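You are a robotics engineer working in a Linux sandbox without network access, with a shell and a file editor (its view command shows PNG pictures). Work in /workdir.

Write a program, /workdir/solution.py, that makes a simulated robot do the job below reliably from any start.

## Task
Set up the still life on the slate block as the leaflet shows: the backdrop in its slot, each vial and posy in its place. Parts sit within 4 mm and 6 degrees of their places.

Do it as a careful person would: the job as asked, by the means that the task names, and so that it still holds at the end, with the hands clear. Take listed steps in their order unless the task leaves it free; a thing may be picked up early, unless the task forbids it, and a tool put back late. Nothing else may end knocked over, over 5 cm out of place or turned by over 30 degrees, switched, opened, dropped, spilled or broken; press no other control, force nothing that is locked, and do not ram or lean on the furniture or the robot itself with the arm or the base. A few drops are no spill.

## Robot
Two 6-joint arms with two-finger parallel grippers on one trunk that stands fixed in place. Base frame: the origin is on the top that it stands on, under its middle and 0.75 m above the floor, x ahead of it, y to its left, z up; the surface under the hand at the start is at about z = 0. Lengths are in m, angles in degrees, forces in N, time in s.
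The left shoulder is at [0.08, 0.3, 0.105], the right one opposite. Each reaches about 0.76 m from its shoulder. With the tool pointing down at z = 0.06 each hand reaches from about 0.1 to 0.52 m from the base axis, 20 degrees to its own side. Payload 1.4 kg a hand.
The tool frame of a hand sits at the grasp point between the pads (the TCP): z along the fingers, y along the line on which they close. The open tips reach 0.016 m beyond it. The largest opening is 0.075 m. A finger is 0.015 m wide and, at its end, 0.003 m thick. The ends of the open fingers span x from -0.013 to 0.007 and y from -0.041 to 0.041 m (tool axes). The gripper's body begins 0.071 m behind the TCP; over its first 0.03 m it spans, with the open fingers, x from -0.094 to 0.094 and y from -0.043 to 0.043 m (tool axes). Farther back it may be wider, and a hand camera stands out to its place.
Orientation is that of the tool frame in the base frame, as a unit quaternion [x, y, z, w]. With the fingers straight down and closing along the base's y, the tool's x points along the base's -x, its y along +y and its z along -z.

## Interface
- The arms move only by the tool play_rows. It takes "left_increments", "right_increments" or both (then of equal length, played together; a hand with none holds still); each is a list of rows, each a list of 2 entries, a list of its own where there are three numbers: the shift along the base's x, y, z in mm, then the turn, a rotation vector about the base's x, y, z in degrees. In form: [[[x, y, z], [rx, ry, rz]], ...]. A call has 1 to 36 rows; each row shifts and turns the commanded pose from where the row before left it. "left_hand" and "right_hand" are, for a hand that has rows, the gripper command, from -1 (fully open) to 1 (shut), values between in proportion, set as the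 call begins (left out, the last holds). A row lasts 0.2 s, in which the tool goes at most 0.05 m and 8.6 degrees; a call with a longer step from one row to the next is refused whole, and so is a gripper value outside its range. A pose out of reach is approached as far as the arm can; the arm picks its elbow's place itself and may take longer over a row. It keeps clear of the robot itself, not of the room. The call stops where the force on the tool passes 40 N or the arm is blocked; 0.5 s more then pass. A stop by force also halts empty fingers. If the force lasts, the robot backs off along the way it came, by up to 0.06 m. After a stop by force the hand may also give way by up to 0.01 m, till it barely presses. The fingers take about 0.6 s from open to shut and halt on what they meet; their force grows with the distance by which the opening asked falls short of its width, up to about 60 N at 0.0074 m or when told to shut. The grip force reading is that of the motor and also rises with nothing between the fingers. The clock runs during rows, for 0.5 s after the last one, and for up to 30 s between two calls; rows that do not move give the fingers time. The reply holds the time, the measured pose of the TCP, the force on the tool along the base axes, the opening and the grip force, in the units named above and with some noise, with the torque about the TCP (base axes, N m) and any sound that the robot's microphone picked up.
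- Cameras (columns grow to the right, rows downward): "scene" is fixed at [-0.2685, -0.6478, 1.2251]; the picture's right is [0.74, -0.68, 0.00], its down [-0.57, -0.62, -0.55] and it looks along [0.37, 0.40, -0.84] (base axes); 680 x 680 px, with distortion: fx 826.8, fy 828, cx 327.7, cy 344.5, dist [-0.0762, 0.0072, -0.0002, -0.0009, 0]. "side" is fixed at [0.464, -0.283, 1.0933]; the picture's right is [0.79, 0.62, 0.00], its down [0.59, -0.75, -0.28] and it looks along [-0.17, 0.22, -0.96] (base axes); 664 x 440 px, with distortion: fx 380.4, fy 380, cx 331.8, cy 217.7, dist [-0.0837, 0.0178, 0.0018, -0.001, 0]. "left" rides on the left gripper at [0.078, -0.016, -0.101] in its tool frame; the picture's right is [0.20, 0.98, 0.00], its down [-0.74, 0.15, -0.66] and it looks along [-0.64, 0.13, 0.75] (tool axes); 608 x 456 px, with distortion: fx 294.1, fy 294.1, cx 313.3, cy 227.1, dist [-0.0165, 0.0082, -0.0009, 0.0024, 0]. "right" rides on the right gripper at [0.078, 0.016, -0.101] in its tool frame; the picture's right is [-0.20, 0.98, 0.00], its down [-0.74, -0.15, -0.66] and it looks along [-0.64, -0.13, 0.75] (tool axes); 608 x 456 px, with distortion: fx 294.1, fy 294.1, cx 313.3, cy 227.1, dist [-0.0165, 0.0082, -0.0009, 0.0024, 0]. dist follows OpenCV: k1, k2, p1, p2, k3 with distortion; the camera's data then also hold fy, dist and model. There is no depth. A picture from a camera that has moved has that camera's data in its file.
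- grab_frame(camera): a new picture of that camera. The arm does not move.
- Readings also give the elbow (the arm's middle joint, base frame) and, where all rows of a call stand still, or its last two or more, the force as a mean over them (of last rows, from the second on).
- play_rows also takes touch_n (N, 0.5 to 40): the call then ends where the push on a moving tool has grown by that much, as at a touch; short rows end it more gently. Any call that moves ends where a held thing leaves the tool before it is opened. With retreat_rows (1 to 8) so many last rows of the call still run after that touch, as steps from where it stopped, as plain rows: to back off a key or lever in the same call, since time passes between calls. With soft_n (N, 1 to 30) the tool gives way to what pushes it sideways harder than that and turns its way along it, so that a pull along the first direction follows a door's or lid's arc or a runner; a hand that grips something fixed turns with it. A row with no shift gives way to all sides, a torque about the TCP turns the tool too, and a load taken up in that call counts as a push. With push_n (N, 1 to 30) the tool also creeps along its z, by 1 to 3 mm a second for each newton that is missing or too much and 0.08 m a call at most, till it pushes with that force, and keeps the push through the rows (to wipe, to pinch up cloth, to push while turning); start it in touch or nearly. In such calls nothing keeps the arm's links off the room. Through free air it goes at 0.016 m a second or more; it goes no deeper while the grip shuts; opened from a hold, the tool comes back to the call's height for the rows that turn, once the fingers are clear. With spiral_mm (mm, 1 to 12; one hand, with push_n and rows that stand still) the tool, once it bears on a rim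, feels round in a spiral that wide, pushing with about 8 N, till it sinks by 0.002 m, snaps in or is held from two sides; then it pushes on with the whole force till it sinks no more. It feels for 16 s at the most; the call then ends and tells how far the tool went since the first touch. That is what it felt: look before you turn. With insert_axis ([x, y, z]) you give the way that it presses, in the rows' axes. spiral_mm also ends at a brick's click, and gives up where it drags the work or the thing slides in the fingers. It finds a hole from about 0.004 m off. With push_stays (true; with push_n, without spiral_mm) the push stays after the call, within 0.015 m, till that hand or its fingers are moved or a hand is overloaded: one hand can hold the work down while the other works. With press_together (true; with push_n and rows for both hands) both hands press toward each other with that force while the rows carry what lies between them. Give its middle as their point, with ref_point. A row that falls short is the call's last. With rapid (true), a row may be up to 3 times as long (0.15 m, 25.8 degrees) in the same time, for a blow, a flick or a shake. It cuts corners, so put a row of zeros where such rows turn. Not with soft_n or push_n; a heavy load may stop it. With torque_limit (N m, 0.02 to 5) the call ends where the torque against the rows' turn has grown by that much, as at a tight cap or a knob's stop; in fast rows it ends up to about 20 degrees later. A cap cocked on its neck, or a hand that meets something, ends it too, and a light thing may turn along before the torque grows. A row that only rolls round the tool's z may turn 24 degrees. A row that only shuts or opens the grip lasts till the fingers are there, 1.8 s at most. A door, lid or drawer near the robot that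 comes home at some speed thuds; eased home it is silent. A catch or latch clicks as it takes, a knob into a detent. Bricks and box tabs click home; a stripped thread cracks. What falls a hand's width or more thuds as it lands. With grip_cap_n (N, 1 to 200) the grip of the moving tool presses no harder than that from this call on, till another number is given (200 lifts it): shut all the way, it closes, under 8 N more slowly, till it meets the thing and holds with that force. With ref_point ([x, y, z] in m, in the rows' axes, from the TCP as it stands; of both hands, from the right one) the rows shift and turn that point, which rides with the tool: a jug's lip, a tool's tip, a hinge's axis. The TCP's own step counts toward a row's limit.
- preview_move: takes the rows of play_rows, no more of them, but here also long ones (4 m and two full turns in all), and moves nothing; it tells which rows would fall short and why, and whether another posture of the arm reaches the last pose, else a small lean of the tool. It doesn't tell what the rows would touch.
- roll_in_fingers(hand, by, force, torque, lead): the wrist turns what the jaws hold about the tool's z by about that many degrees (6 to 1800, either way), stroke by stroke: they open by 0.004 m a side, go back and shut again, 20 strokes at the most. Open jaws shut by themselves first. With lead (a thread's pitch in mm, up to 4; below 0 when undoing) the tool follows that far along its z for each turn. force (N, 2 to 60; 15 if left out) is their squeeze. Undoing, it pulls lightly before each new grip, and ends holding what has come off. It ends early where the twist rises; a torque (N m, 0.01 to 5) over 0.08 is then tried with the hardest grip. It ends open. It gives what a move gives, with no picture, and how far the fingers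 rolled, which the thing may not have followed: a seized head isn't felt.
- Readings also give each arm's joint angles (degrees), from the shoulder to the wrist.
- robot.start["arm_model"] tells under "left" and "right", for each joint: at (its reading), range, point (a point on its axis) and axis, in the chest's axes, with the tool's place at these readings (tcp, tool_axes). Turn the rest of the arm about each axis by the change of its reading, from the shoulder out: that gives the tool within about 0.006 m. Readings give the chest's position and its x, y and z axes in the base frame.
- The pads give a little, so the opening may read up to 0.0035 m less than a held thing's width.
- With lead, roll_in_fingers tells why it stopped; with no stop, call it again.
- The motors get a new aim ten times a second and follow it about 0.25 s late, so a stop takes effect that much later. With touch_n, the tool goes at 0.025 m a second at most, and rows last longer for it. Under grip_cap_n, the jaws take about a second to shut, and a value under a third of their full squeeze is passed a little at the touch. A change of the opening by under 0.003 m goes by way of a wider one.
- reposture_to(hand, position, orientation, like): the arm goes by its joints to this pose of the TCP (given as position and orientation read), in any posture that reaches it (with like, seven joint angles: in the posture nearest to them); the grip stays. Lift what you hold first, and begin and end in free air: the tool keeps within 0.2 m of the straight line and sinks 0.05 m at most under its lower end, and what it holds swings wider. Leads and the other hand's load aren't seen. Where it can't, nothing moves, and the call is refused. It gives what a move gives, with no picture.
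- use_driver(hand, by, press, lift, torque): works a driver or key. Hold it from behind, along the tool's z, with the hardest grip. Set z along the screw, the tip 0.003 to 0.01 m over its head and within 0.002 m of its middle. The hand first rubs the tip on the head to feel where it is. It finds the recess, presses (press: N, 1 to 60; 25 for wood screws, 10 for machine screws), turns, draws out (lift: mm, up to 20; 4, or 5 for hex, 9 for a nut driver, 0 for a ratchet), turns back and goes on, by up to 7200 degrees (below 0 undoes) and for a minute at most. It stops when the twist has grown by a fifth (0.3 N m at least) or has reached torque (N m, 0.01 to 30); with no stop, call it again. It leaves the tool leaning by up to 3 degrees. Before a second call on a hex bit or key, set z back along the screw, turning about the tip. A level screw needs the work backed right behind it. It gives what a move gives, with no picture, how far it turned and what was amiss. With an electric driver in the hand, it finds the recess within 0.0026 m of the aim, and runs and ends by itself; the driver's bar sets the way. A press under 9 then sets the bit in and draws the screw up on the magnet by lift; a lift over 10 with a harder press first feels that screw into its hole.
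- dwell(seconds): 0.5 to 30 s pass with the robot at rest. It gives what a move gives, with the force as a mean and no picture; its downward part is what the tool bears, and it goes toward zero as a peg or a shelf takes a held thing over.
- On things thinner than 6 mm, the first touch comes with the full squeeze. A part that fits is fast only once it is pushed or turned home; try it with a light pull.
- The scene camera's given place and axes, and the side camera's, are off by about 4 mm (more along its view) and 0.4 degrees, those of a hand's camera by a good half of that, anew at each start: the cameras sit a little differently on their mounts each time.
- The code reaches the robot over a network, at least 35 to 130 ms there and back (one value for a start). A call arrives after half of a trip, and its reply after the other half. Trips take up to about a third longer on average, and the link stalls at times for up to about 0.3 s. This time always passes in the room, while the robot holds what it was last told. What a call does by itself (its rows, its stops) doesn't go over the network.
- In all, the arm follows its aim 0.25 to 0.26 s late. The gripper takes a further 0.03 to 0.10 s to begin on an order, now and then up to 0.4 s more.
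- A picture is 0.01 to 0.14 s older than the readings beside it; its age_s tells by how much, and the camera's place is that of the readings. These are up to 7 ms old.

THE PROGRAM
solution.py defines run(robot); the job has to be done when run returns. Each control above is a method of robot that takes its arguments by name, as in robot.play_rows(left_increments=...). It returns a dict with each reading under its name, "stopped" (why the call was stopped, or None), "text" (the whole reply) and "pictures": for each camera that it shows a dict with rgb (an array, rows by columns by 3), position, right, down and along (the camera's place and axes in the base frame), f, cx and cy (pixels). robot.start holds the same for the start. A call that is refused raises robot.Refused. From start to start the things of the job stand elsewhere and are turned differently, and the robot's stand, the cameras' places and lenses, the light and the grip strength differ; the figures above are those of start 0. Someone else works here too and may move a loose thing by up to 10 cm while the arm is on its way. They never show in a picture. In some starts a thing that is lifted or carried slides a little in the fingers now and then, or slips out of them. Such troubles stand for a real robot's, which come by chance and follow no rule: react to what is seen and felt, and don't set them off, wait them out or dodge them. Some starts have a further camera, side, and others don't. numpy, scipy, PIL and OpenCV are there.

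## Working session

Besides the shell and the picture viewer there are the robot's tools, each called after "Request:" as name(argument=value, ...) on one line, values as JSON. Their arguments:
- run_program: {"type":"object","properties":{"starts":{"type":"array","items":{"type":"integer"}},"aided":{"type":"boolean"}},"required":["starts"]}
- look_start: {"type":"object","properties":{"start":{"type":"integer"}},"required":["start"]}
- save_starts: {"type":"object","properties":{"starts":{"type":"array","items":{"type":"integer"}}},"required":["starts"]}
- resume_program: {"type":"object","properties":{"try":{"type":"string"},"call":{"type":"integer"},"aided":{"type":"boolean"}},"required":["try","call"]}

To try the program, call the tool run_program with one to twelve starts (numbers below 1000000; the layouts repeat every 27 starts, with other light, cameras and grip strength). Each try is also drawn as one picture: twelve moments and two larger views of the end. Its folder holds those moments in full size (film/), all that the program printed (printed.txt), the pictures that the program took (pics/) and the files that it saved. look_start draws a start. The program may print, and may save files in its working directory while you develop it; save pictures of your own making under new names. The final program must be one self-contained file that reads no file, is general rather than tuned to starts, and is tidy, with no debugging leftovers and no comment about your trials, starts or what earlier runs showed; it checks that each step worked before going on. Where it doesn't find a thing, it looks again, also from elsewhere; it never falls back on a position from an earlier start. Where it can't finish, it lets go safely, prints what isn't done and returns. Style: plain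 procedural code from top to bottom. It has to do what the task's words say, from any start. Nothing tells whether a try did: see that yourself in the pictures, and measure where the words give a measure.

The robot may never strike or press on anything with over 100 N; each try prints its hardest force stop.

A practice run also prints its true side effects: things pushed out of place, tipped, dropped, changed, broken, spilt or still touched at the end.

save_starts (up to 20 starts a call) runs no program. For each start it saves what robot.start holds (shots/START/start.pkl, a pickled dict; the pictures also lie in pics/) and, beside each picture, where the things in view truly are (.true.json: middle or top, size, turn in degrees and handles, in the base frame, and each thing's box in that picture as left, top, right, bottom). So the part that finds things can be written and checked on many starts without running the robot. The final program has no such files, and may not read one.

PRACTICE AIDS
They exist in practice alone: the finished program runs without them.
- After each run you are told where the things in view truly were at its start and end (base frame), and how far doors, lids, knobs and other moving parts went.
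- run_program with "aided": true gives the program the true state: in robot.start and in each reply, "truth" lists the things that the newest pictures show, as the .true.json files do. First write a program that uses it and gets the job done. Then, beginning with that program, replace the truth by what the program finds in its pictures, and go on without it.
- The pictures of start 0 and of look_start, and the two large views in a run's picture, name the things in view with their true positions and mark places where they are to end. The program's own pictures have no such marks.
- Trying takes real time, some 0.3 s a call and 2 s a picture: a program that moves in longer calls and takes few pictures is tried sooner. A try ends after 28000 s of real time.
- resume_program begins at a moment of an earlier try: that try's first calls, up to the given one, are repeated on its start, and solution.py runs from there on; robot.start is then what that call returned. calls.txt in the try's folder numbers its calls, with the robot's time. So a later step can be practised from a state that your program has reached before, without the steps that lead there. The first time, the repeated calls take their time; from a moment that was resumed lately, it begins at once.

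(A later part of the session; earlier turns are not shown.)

```bash
cd /workdir && ls && wc -l src/*.py && cat build.py
```

```text
an.py
build.py
dev.py
ed.py
fake.py
fake2.py
pics
res.py
runs
shots
solution.py
src
start0
tmp
tools.py
   143 src/a_kin.py
    40 src/b_cam.py
   178 src/c_room.py
   431 src/d_see.py
   281 src/e_plan.py
   237 src/f_move.py
   405 src/g_map.py
   403 src/h_hand.py
   174 src/i_run.py
  2292 total
import glob,re,sys
parts=[]
for f in sorted(glob.glob('/workdir/src/[a-z]_*.py')):
    s=re.sub(r'^from [a-z]_\w+ import \*\n','',open(f).read(),flags=re.M)
    if len(sys.argv)==1: s=re.sub(r'^.*# DEV\n','',s,flags=re.M)
    parts.append(s.strip('\n'))
for f in sys.argv[1:]: parts.append(open(f).read())
open('/workdir/solution.py','w').write('\n\n\n'.join(parts)+'\n')
compile(open('/workdir/solution.py').read(),'solution.py','exec')
```

```bash
cd /workdir && cat src/i_run.py src/h_hand.py
```

```text
from h_hand import *
# ---------------------------------------------------------------- the job

STEPS = (("board",), VIALS, POSIES)
MOST_STRAIGHTENINGS, MOST_MISHAPS, MOST_ROUNDS = 7, 10, 90


def lost_things(job):
    known = {*job["spots"], *job["done"], *(name for name, _ in job["held"].values())}
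    return [name for name in THINGS if name not in known]


def find_lost(job, views):
    """Searches these views for what has been moved or has fallen; tells whether everything is known again."""
    table, rest = job["world"]["table"], solids("rest", job["world"]["rest"])
    for name in lost_things(job):
        if name == "block":
            more = [(job["world"][name], None), (find_near(views, name, job["world"][name])[0], None)]
        else:
            more = [(place_of(name, job["world"]["block"]), SEATED_DOUBT[kind_of(name)])]
        if name in COLUMN:
            more += [(pose, None) for pose in find_fallen(views, name, table)
                     if name in VIALS or in_sight(pose[:3, 3], apply(pose, POSY_HEAD * UP), rest)]
        if find(job, name, views, more):
            log("FOUND", name, job["world"][name][:3, 3] * 1000, job["world"][name][:3, 2], "true err", true_error(job, name))  # DEV
            if name == "block":
                job["world"].update({part: place_of(part, job["world"][name]) for part in job["done"]})
            elif np.linalg.norm(off_place(job, name)) < 0.015:
                del job["spots"][name]
                job["done"].add(name)
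            job["unconfirmed"].add(name)
    return not lost_things(job)


def follow_bystanders(job):
    """Notes where the leaflet and the stem rest are now, should the newest pictures show them moved."""
    views = list({view["name"]: view for view in job["views"]}.values())
    for name in ("leaflet", "rest"):
        (old_score,), (in_view,) = match(views, name, job["world"][name][None], 0.008)
        if in_view > 0.8 and old_score < 0.1:
            pose, score = find_near(views, name, job["world"][name])
            log("  BYSTANDER", name, round(score, 2), round(old_score, 2), mm(pose, job["world"][name])[[0, 1, 5]])  # DEV
            if score > old_score + 0.25:
                job["world"][name] = pose


def look_for_lost(job):
    cameras = job["fixed"] + list(HANDS)
    if lost_things(job):
        glance(job, cameras)
    return find_lost(job, job["views"][-len(cameras):])


def hunt(job):
    """Looks from other sides: where a lost thing was, where it seems to be now, and all over the table."""
    first, name = job["views"][-1]["number"], lost_things(job)[0]
    job["world"]["unseen"] = frame(position=-0.14 * UP * (name in COLUMN))
    try:
        for near in [job["world"][name][:3, 3]] * 2 + [None] * 2:
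            look_around(job, job["hunches"].pop(lost_things(job)[0], near))
            if find_lost(job, [view for view in job["views"] if view["number"] > first]):
                break
    finally:
        del job["world"]["unseen"]


def back_off(job, hand):
    """Lifts a held part clear, or takes an empty hand away from what it was at and parks it."""
    if hand in job["held"]:
        name, grip = job["held"][hand]
        for _ in range(4):
            if clearance(hand, job["q"][hand], obstacles_for(job, hand, [name]), job["width"][hand], load_of(name, grip))[0] < 0:
                rise(job, hand, 0.025)
        return
    if hand in job["exit"]:
        width, leave = job["exit"].pop(hand)
        set_fingers(job, hand, width)
        q, room = joints_for(hand, tool_of(job, hand) @ leave)
        if room > -0.05 and clearance(hand, q, obstacles_for(job, hand, lost_things(job)), width)[0] > -0.003:
            glide(job, hand, tool_of(job, hand) @ leave)
    park(job, hand)


def drop_lost_holds(job):
    job["held"] = {hand: hold for hand, hold in job["held"].items() if holding(job, hand)}


def recover(job):
    """After a trouble: gets the hands clear and finds again, also from elsewhere, what is not where it was."""
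    take_readings(job, job["robot"].dwell(seconds=1.5))
    drop_lost_holds(job)
    job["hunches"].clear()
    look_for_lost(job)
    for hand in sorted(HANDS, key=lambda hand: hand in job["exit"]):
        back_off(job, hand)
    if not look_for_lost(job):
        for hand in job["held"]:
            hold_out(job, hand)
        hunt(job)
    check(not lost_things(job), "not found: " + ", ".join(map(title_of, lost_things(job))))
    while job["unconfirmed"]:
        confirm(job, job["unconfirmed"].pop())
    for hand in job["held"]:
        show(job, hand)


def crooked_parts(job):
    return [name for name in THINGS
            if name in job["done"] and job["straightened"][name] < MOST_STRAIGHTENINGS and crookedness(job, name) > 1]


def work_on(job):
    """Does the next piece of the job; tells whether nothing is left to do."""
    waiting = next(filter(None, ([name for name in names if name not in job["done"]] for names in STEPS)), [])
    if not job["calibrated"]:
        calibrate(job)
    elif job["held"]:
        bring(job, next(iter(job["held"].values()))[0])
    elif crooked_parts(job):
        straighten(job, crooked_parts(job)[0])
    elif waiting:
        follow_bystanders(job)
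        bring(job, next_part(parked(job), waiting) if len(waiting) > 1 else waiting[0])
    else:
        for hand in HANDS:
            park(job, hand)
        for name in ("board",) + POSIES:
            review(job, name)
        return not crooked_parts(job)
    if waiting and set(waiting) <= set(VIALS) & job["done"]:
        review(job, "board")
    return False


def put_away(job):
    """Puts down whatever is still held, and parks the hands."""
    drop_lost_holds(job)
    for hand in sorted(HANDS, key=lambda hand: hand in job["exit"]):
        back_off(job, hand)
        if hand in job["held"]:
            name, grip = job["held"][hand]
            poses = [shifted(job["world"]["holder"], 0.006 * UP)] if name == "board" else free_spots(job, name, 80)
            put_down(job, hand, max(poses, key=lambda pose: rate(job, hand, name, pose, grip[None])[0]["score"]))
            park(job, hand)


def attempt(job, action):
    """Runs an action; gives its result and the trouble that ended it, if any."""
    try:
        return action(job), None
    except Exception as trouble:
        log("TROUBLE", trouble, [f.name for f in traceback.extract_tb(trouble.__traceback__)][1:-1], "" if isinstance(trouble, RuntimeError) else "BUG " + traceback.format_exc()); save(job, "trouble")  # DEV
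        print(trouble)
        return None, trouble


def run(robot):
    robot = Wrap(robot)  # DEV
    job = begin(robot)
    trouble = attempt(job, survey)[1]
    most_done = 0
    for _ in range(MOST_ROUNDS if not lost_things(job) else 0):
        trouble = trouble and attempt(job, recover)[1]
        finished, trouble = (False, trouble) if trouble else attempt(job, work_on)
        job["mishaps"] = 0 if len(job["done"]) > most_done else job["mishaps"] + bool(trouble)
        most_done = max(most_done, len(job["done"]))
        if finished or job["mishaps"] > MOST_MISHAPS:
            break
    for _ in range(3):
        if not attempt(job, put_away)[1]:
            break
    missing = [title_of(name) for name in THINGS[1:] if name not in job["done"] or np.hypot(*off_place(job, name)[:2]) > 0.004]
    print("Not in its place: " + ", ".join(missing) if missing else "The still life is set up.")
    log("END", *[(name, true_offset(name)) for name in THINGS[1:]]); save(job, "end")  # DEV
from g_map import *
# ---------------------------------------------------------------- taking, passing and setting down

# How a part may lie off its grip, in the tool's axes: held firmly, after a little slide, and after a long one.
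FIRM_DOUBT = np.array([0.0015, 0.001, 0.0015, 0.012, 0.018, 0.012])
SLID_DOUBTS = ((0.008, 0.001, 0.008, 0.012, 0.1, 0.012), (0.02, 0.0015, 0.02, 0.015, 0.25, 0.015))
SQUEEZE = {"board": 200, "vial": 200, "posy": 12}
SEATED_HEIGHT = {"board": (-0.003, 0.0055), "vial": (-0.004, 0.007), "posy": (-0.009, 0.011)}
WELL_PLACED = {"board": (0.003, 0.0018, 0.004), "vial": (0.003, 0.003, 0.004), "posy": (0.003, 0.003, 0.01)}
MOST_BALANCINGS = 8


def squared(grip):
    """The grip as the shut fingers make it: the part midway between them and square to them."""
    grip = flat_frame(0, 0, np.pi / 2 - yaw_of(grip[:3, 1])) @ grip
    return frame(about(1, -np.arctan2(grip[0, 2], -grip[2, 2])) @ np.diag([-1.0, 1, -1]), grip[:3, 3] * [1, 0, 1])


def exit_of(choice):
    """The move, in the tool's frame, that frees the open fingers."""
    return inverse(choice["parts"][0] @ choice["grip"]) @ choice["away"]


def approach(job, hand, pose):
    """Brings the tool to a pose, looking shortly before it whether all things are still where they were."""
    goal, room = joints_for(hand, pose)
    check(room > -0.02, f"the {hand} arm doesn't reach that far")
    postures = clear_way(job, hand, goal, 0.035)
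    far = postures[np.linalg.norm((tool_pose(hand, postures) - pose)[:, :3, 3], axis=1) > 0.075]
    if len(far):
        travel(job, hand, far[-1])
        glance(job, [hand] + job["fixed"])
    travel(job, hand, goal)


def shut(job, hand, name):
    set_fingers(job, hand, THICKNESS[kind_of(name)] + 0.005, 1)
    set_fingers(job, hand, 0.0, 4, grip_cap_n=SQUEEZE[kind_of(name)])
    if job["width"][hand] > THICKNESS[kind_of(name)]:
        set_fingers(job, hand, 0.0, 4)


def reach_and_grip(job, name, choice):
    hand, planned = choice["hand"], job["world"][name]
    set_fingers(job, hand, OPENING[kind_of(name)], 1)
    approach(job, hand, choice["away"])
    glance(job, [hand] + job["fixed"])
    change = job["world"][name] @ inverse(planned)
    target = change @ choice["parts"][0] @ choice["grip"]
    if np.linalg.norm((tool_of(job, hand) - change @ choice["away"])[:3, 3]) > 0.004:
        settle(job, hand, change @ choice["away"], 0.003)
    job["exit"][hand] = OPENING[kind_of(name)], exit_of(choice)
    check(not glide(job, hand, target), f"the {hand} hand was stopped on its way to the {title_of(name)}")
    settle(job, hand, target, 0.002, 1.2)
    check(np.linalg.norm((tool_of(job, hand) - target)[:3, 3]) < 0.008, f"the {hand} hand doesn't get to the {title_of(name)}")
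    shut(job, hand, name)
    log("  gripped", name, "change", mm(target, choice["parts"][0] @ choice["grip"]), "width", job["width"][hand], "miss", mm(tool_of(job, hand), target))  # DEV
    job["held"][hand] = name, squared(inverse(job["world"][name]) @ tool_of(job, hand))
    job["done"].discard(name)
    job["grip known"], job["grip shown"] = name not in POSIES, False
    carry_along(job, hand)


def release(job, hand, leave):
    kind = kind_of(job["held"].pop(hand)[0])
    job["exit"][hand] = LETTING_GO[kind], leave
    set_fingers(job, hand, THICKNESS[kind] + 0.003, 15 if kind == "posy" else 5)
    set_fingers(job, hand, LETTING_GO[kind], 4)


def withdraw(job, hand):
    check(not glide(job, hand, tool_of(job, hand) @ job["exit"][hand][1]), f"the {hand} hand was stopped as it withdrew")
    del job["exit"][hand]


def measure_grip(job, hand, wanted):
    """Sees how the part now lies in the fingers; it counts as held firmly unless the pictures tell against that."""
    name, grip = job["held"][hand]
    for doubt in SLID_DOUBTS:
        expect(job, name, tool_of(job, hand) @ inverse(squared(grip)), doubt, squared(grip))
        verdict = inspect(job, name, 0 * UP, wanted)
        blur = np.sqrt(np.diag(job["spread"])[job["spots"][name]["index"]])
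        log("  measured", name, verdict, "in tool", job["value"][job["spots"][name]["index"]] * MM, "sd", blur * MM, "firm" if within(job, name, FIRM_DOUBT) else "SLID", "true err", true_error(job, name))  # DEV
        if verdict > 0:
            firm, sharp = within(job, name, FIRM_DOUBT), blur[4] < 0.025 if name in POSIES else blur[:3].max() < 0.002
            job["grip known"] = sharp or (firm and job["grip known"])
            if firm or (name == "board" and job["grip shown"] and not sharp):
                narrow(job, name, FIRM_DOUBT)
                log("    firm", job["value"][job["spots"][name]["index"]] * MM, "true err", true_error(job, name))  # DEV
            job["held"][hand] = name, inverse(job["world"][name]) @ tool_of(job, hand)
            return verdict
    carry_along(job, hand)
    return verdict


def watch(job, hand):
    along_pads = tool_of(job, hand)[:3, 0:3:2]
    view_closely(job, job["held"][hand][0], along_pads @ along_pads.T)


def hold_out(job, hand):
    """Brings a held part out into the open."""
    name, grip = job["held"][hand]
    park(job, OTHER[hand])
    yaw, lean = RANDOM.uniform(-1, 1, (2, 4000)) * [[np.pi], [0.6]]
    poses = frame(about(2, yaw) @ about(1, lean), RANDOM.uniform((0.15, -0.25, 0.06), (0.5, 0.25, 0.3), (4000, 3)))
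    q, room = joints_for(hand, poses @ grip)
    q, poses = q[room > 0.08], poses[room > 0.08]
    if len(q):
        gaps = clearance(hand, q, obstacles_for(job, hand, [name], 0.035), job["width"][hand], load_of(name, grip), 0.07)
        if gaps.max() > 0.03:
            travel(job, hand, q[np.argmax(gaps - 0.08 * abs(poses[:, 1, 3]))])


def show(job, hand):
    """Shows a held part to the other hand's camera, to see how it lies in the fingers."""
    hold_out(job, hand)
    watch(job, hand)
    job["grip shown"] = False
    measure_grip(job, hand, 0.0015)
    job["grip shown"] = True


def hand_over(job, giver):
    name, grip = job["held"][giver]
    plan = plan_handover(job, giver, name, squared(grip))
    log("HANDOVER", round(plan["score"], 3), gs(plan.get("grip", grip)))  # DEV
    check(plan["score"] > TIGHT, f"the {name} can't be passed to the other hand")
    travel(job, giver, joints_for(giver, plan["parts"][0] @ grip)[0])
    check(measure_grip(job, giver, 0.004) > 0, f"the {name} isn't seen in the {giver} hand")
    change = job["world"][name] @ inverse(plan["parts"][0])
    reach_and_grip(job, name, dict(plan, parts=change @ plan["parts"], away=change @ plan["away"]))
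    release(job, giver, inverse(grip) @ shifted(grip, plan["leave"]))
    withdraw(job, giver)
    park(job, giver)


def put_down(job, hand, pose):
    name, grip = job["held"][hand]
    choice = rate(job, hand, name, pose, grip[None])[0]
    check(choice["score"] > 0, f"the {title_of(name)} can't be put down there")
    approach(job, hand, choice["parts"][1] @ grip)
    measure_grip(job, hand, 0.004)
    grip = job["held"][hand][1]
    poses = np.array([*choice["parts"] @ grip, choice["parts"][0] @ grip @ exit_of(choice)])
    check(joints_for(hand, poses)[1].min() > -0.01, f"the {title_of(name)} has slid too far in the fingers")
    settle(job, hand, shifted(choice["parts"][0], (0.026 if name == "board" else 0.012) * UP) @ grip, 0.003)
    glide(job, hand, shifted(choice["parts"][0], -0.001 * UP) @ grip, 0.003)
    log("  down", mm(job["world"][name], choice["parts"][0]), "true err", true_error(job, name))  # DEV
    release(job, hand, exit_of(choice))
    withdraw(job, hand)
    expect(job, name, pose)
    confirm(job, name)


def confirm(job, name):
    """Looks closely whether a loose thing is where it is taken to be; if not, it counts as lost."""
    if name in job["spots"] and inspect(job, name, middle_of(name), 0.002) < 1:
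        del job["spots"][name]
        check(False, f"the {title_of(name)} isn't seen where it should be")
    log("  confirmed", name, "true err", true_error(job, name))  # DEV


# ---------------------------------------------------------------- setting a part in

# A part enters its opening edge first. An entry holds the opening's pose, that edge in the part's frame, and axes
# whose x and y point toward it. A step holds its rows; the edge's offset from the opening (x, y, z in mm); the part's
# lean toward x and y (degrees); and the push on the edge (x, y, z in N).

def course(job, hand, entry, steps):
    """Row by row through the steps: the tool's poses, the leading edge's places and the pushes on it."""
    mouth, edge, axes = entry
    steps = np.array(steps, float)
    rows = np.array([np.interp(np.arange(1, steps[:, 0].sum() + 1), steps[:, 0].cumsum(), column) for column in steps.T[1:]]).T
    edges = mouth @ frame(turn(np.cross(UP, np.radians(rows[:, 3:6]) * [1, 1, 0] @ axes)), edge + 0.001 * rows[:, :3] @ axes)
    return edges @ frame(position=-edge) @ job["held"][hand][1], edges[:, :3, 3], rows[:, 5:] @ axes @ mouth[:3, :3].T


def lead(job, hand, entry, steps):
    """Bears the held part through the steps, and tells the offset at which its leading edge ends."""
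    mouth, edge, axes = entry
    bear(job, hand, *course(job, hand, entry, steps))
    offset = 1000 * axes @ (apply(inverse(mouth) @ job["world"][job["held"][hand][0]], edge) - edge)
    DEV.setdefault("led", []).append(offset.round(1))  # DEV
    return offset


def poise(job, hand, mouth, start, leans):
    """Holds the part just over its opening, by an entry and one of the leans that leave the arm room."""
    name, options = job["held"][hand][0], []
    obstacles = obstacles_for(job, hand, [name])
    for lean in 8 * leans:
        if name == "board":
            axes = np.diag([*RANDOM.choice((-1, 1), 2), 1.0])
            entry = mouth, np.array([BOARD_HALF, BOARD_THICK / 2, 0]) @ axes, axes
        else:
            axes = about(2, RANDOM.uniform(0, 2 * np.pi))
            entry = mouth, THICKNESS[kind_of(name)] / 2 * axes[0], axes
        poses, edges, _ = course(job, hand, entry, [(1, *start, *lean, 0, 0, 0), (1, 0, 0, -8, *lean, 0, 0, 0)])
        room = room_score(hand, *joints_for(hand, poses), obstacles, job["width"][hand])
        options.append((min(room, 0.008) * (1 - 0.15 * leans.index(lean)), entry, lean, poses[0], edges[0]))
    room, entry, lean, pose, edge = max(options, key=lambda option: option[0])
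    check(room > 0, f"there is no room to offer the {title_of(name)} to its place")
    glide(job, hand, pose)
    settle(job, hand, pose, 0.002, 1.2, apply(inverse(pose), edge))
    DEV["led"] = [lean, np.sign(apply(job["held"][hand][1], (-.044, 0, -.166))[0] * entry[1][0]), (1000 * entry[2] @ (apply(inverse(mouth) @ job["world"][name], entry[1]) - entry[1])).round(1)]  # DEV
    return entry, lean


def rubbing(depth, lean, down, around):
    """Steps that press the edge down and push it round in a growing spiral."""
    return [(1, 0, 0, -depth, *lean, *around * (0.3 + 0.03 * k) * (about(2, k * np.pi / 4)[:2, 0] + [lean[0] / 30, 0]), -down)
            for k in range(24)]


def offer_board(job, hand, mouth):
    """Lands a corner beside the slot, creeps it in, slides it to the slot's end and levels the board."""
    entry, lean = poise(job, hand, mouth, (-6, -2, 5), [(4, 9), (4, 6), (4, 2), (2.5, 2)])
    offset = lead(job, hand, entry, [(0, -6, -2, 5, *lean, 0, 0, 0), (4, -6, -2, -1, *lean, 0, 0, 0), (4, -6, -2, -3, *lean, 0, 0, -1.5)])
    for push in (0.5, 1, 1.5, 2.1, 2.8):
        if offset[2] > -3.5 and offset[1] < 4:
            offset = lead(job, hand, entry, [(0, -6, 0, -3, *lean, 0, 0, -1.5), (3, -6, 0, -3, *lean, 0, push, -1.5),
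                                             (3, -6, 0, -3, *lean, 0, push, -1.5), (2, -6, 0, -4, *lean, 0, 0, -1.5),
                                             (4, -6, 0, -4, *lean, 0, 0, -1.5)])
    tilted = lean[0], 0
    offset = lead(job, hand, entry, [(0, -6, 0, -4, *lean, 0, 0, -1.5), (7, -6, 0, -7, *tilted, 0, 0, -1.2), (3, -5, 0, -8, *tilted, 0, 0, -0.8)])
    if offset[2] < -3.5 and abs(offset[1]) < 6:
        lead(job, hand, entry, [(0, -5, 0, -8, *tilted, 0, 0, -0.6), (7, 3, 0, -9, *tilted, 0.6, 0, -0.4),
                                (10, 2, 0, -10, 1, 0, 0.6, 0, 0), (5, 1, 0, -14, 0, 0, 0.3, 0, 0), (3, 0, 0, -14, 0, 0, 0, 0, 0)])


def offer_vial(job, hand, mouth):
    """Dips the foot's edge into the hole, rubs till it is centred and rights the vial."""
    entry, lean = poise(job, hand, mouth, (-1.2, 0, 5), [(8, 0), (5, 0), (1, 0)])
    offset = lead(job, hand, entry, [(0, -1.2, 0, 5, *lean, 0, 0, 0), (4, -1.2, 0, -1, *lean, 0, 0, 0), (4, -1.2, 0, -3, *lean, 0, 0, -2.6)])
    if offset[2] > -6:
        lead(job, hand, entry, rubbing(3, lean, 2.6, 1.9))
    offset = lead(job, hand, entry, [(0, 0, 0, -3, *lean, 0.7, 0, -2.6), (10, 0, 0, -8, 0, 0, 0.7, 0, -2.6), (3, 0, 0, -12, 0, 0, 0, 0, -1)])
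    if offset[2] > -8:
        lead(job, hand, entry, rubbing(5, (0, 0), 2.6, 2.2) + [(4, 0, 0, -12, 0, 0, 0, 0, -1)])


def offer_posy(job, hand, mouth):
    """Lowers the stem's end lightly into the vial, feeling round for the mouth if it lands on the rim."""
    entry, lean = poise(job, hand, mouth, (0, 0, 6), [(4, 0), (2, 0), (0, 0)])
    offset = lead(job, hand, entry, [(0, 0, 0, 6, *lean, 0, 0, 0), (5, 0, 0, -1, *lean, 0, 0, 0), (6, 1, 0, -5, *lean, 0, 0, -0.4)])
    if offset[2] > -4:
        lead(job, hand, entry, rubbing(3, lean, 0.8, 0.6))
    lead(job, hand, entry, [(0, 1, 0, -5, *lean, 0, 0, -0.4), (9, 0, 0, -12, 0, 0, 0, 0, 0), (3, 0, 0, -12, 0, 0, 0, 0, 0)])


def entered(job, name, mouth):
    foot = apply(inverse(mouth), job["world"][name][:3, 3])
    return foot[2] < -0.0065 and np.hypot(*foot[:2]) < 0.007


def lower(job, hand, poses, leave):
    """Lowers a part that has entered its opening through these poses, and lets it go at rest."""
    name, grip = job["held"][hand]
    steps, end = [job["world"][name], *poses], poses[-1]
    line = np.concatenate([blend(a, b, int(np.linalg.norm((a - b)[:3, 3]) / 0.003) + 2) for a, b in zip(steps, steps[1:])] + [[end] * 4])
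    bear(job, hand, line @ grip, line[:, :3, 3], -UP * (name not in POSIES))
    if name not in POSIES and job["world"][name][2, 3] > end[2, 3] + 0.003:
        lead(job, hand, (end, 0 * UP, np.eye(3)), rubbing(0, (0, 0), 2.5, 1)[8:] + [(4, 0, 0, 0, 0, 0, 0, 0, -1)])
    log("  deep", (six_of(inverse(end) @ job["world"][name]) * MM).round(1))  # DEV
    least, most = SEATED_HEIGHT[kind_of(name)]
    check(least * (1 + job["grip shown"]) < job["world"][name][2, 3] - end[2, 3] < most,
          f"the {title_of(name)} doesn't come to rest on its seat")
    if name == "board":
        balance(job, hand, end, leave)
    else:
        settle(job, hand, end @ grip, 0.01, 1.1)
        log("  rest", (six_of(inverse(end) @ job["world"][name]) * MM).round(1), "true off", true_offset(name))  # DEV
        release(job, hand, leave)
    withdraw(job, hand)
    review(job, name)


def balance(job, hand, end, leave):
    """Opens the fingers softly round the seated board, and grips it anew for as long as it topples against the slot's side."""
    name, grip = job["held"][hand]
    for again in range(MOST_BALANCINGS):
        if again:
            settle(job, hand, end @ grip, 0.01, 1.1)
            shut(job, hand, name)
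            job["held"][hand] = name, shifted(grip, (inverse(end) @ tool_of(job, hand) - grip)[:3, 3] * [1, 0, 1])
        settle(job, hand, shifted(end, 0.0015 * UP) @ job["held"][hand][1], 0.0015, 1.1)
        set_fingers(job, hand, 0.0, 3, grip_cap_n=4)
        release(job, hand, leave)
        expect(job, name, end, HOME_DOUBT[name])
        verdicts = [look(job, camera)[name] for camera in job["fixed"] + [hand]]
        del job["spots"][name]
        log("  BALANCE", verdicts, (1000 * off_place(job, name) @ job["world"]["block"][:3, :3]).round(1), "true", true_offset(name))  # DEV
        if sum(verdicts) > 0 and abs(off_place(job, name) @ end[:3, 1]) < 0.4 * BOARD_THICK:
            return


def set_in(job, hand, choice):
    """Sets the held part into its place, unless it lies so differently in the fingers that a new plan is needed."""
    name, grip = job["held"][hand]
    above = choice["parts"][-1]
    mouth = above @ frame(position=-HOVER * UP)
    higher = shifted(above, np.outer((0.022, 0.015, 0.008, 0), UP)) @ grip
    room = room_score(hand, *joints_for(hand, higher[None]), obstacles_for(job, hand, [name]), job["width"][hand])
    approach(job, hand, higher[np.minimum(room, 0.008).argmax()])
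    watch(job, hand)
    for wanted in (0.0035, 0.0035, 0.002):
        measure_grip(job, hand, wanted)
        save(job, name)  # DEV
        if not job["grip known"] and not job["grip shown"]:
            return show(job, hand)
        if np.linalg.norm(six_of(inverse(grip) @ job["held"][hand][1]) * [1, 1, 1, 0.06, 0.06, 0.06]) > 0.008:
            return None
        {"board": offer_board, "vial": offer_vial, "posy": offer_posy}[kind_of(name)](job, hand, mouth)
        log("OFFER", name, int(entered(job, name, mouth)), *DEV["led"], "true off", true_offset(name))  # DEV
        inside = entered(job, name, mouth)
        if inside and name in POSIES:  # it may as well have gone down beside the vial
            inside = measure_grip(job, hand, 0.01) >= 0 and entered(job, name, shifted(mouth, 0.003 * UP))
        if inside:
            return lower(job, hand, choice["parts"][-2::-1], exit_of(choice))
        rise(job, hand, above[2, 3] - job["world"][name][2, 3])
    return check(False, f"the {title_of(name)} doesn't go into its place")


def rise(job, hand, height):
    name = job["held"][hand][0]
    check(not glide(job, hand, shifted(tool_of(job, hand), height * UP), 0.005), f"the {title_of(name)} doesn't come free")


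def crookedness(job, name):
    """How far a part is off its place, where 1 is as far as it may be left."""
    return np.linalg.norm(off_place(job, name) @ job["world"]["block"][:3, :3] / WELL_PLACED[kind_of(name)])


def review(job, name):
    """Measures how a part stands in its place; it is done only if it is seen there."""
    job["done"].discard(name)
    expect(job, name, place_of(name, job["world"]["block"]), SEATED_DOUBT[kind_of(name)])
    try:
        verdict = inspect(job, name, middle_of(name), 0.001 if name in ("board", "pink") else 0.002)
        for _ in range(2):
            if 0.7 < crookedness(job, name) < 1.7:
                log("  doubtful", name, (1000 * off_place(job, name) @ job["world"]["block"][:3, :3]).round(1))  # DEV
                verdict += glance(job, view_closely(job, name, doubt_at(job, name, middle_of(name))), name)
        log("  wide", name, job["value"][job["spots"][name]["index"]] * MM, within(job, name, HOME_DOUBT[kind_of(name)]))  # DEV
        if within(job, name, HOME_DOUBT[kind_of(name)]):
            narrow(job, name, HOME_DOUBT[kind_of(name)])
    finally:
        del job["spots"][name]
    log("REVIEW", name, verdict, (1000 * off_place(job, name) @ job["world"]["block"][:3, :3]).round(1), "true", true_offset(name))  # DEV
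    check(verdict > 0, f"the {title_of(name)} isn't seen in its place")
    job["done"].add(name)


def upright(job, name, pose):
    """The pose in a part's place that is turned like this one."""
    place = place_of(name, job["world"]["block"])
    spin = yaw_of((inverse(place) @ pose)[:3, 0])
    return place @ flat_frame(0, 0, np.pi * round(spin / np.pi) if name == "board" else spin)


def straighten(job, name):
    """Grips a part that leans or stands high in its place, and sets it down again, upright."""
    grips, dislike = grips_of(name)
    halfway = blend(job["world"][name], upright(job, name, job["world"][name]), 2)[0]
    choices = [choice for hand in HANDS for choice in rate(parked(job), hand, name, halfway, grips)]
    room = [joints_for(choice["hand"], upright(job, name, choice["parts"][0]) @ choice["grip"] @ [np.eye(4), exit_of(choice)])[1].min()
            if choice["score"] > 0 else -1 for choice in choices]
    scores = np.minimum(scores_of(choices), TIGHT + 0.2 * np.array(room))
    merit = np.minimum(scores, ROOMY) + np.tile(0.03 * grips[:, 2, 3] - dislike, 2)
    needed = 0.005 if scores.max() > 0.005 or crookedness(job, name) < 1.2 else 0.001
    best = np.argmax((scores > needed) + merit * RANDOM.uniform(0.85, 1, len(merit)))
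    job["straightened"][name] += 1
    log("STRAIGHTEN", name, round(scores[best], 3), choices[best].get("hand"), gs(choices[best].get("grip", grips[0])))  # DEV
    if scores[best] > needed:
        hand = choices[best]["hand"]
        park(job, OTHER[hand])
        reach_and_grip(job, name, choices[best])
        lower(job, hand, [upright(job, name, job["world"][name])], exit_of(choices[best]))


def bring(job, name):
    """Brings a part to its place, or to where it can be taken by a better grip."""
    score, choice, spot = plan_transfer(parked(job), name)
    check(score > 0, f"no grip brings the {title_of(name)} to its place")
    hand = next(iter(job["held"]), None) or choice["hand"]
    log("PLAN", name, round(score, 3), hand, "held" if job["held"] else gs(choice["grip"]), None if spot is None else spot[:3, 3])  # DEV
    park(job, OTHER[hand])
    if not job["held"]:
        reach_and_grip(job, name, choice)
        if name == "board":
            job["world"]["holder"] = holder_of(job["world"][name])
        rise(job, hand, 0.03)
    if spot is not None:
        return put_down(job, hand, spot)
    for passes in range(4):
        choice = rate(parked(job), hand, name, place_of(name, job["world"]["block"]), job["held"][hand][1][None], True)[0]
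        if choice["score"] > 0.4 * score or name != "board" or passes == 3:
            break
        hand_over(job, hand)
        hand = OTHER[hand]
    check(choice["score"] > 0, f"the {title_of(name)} can't be set in with this grip")
    set_in(job, hand, choice)
```

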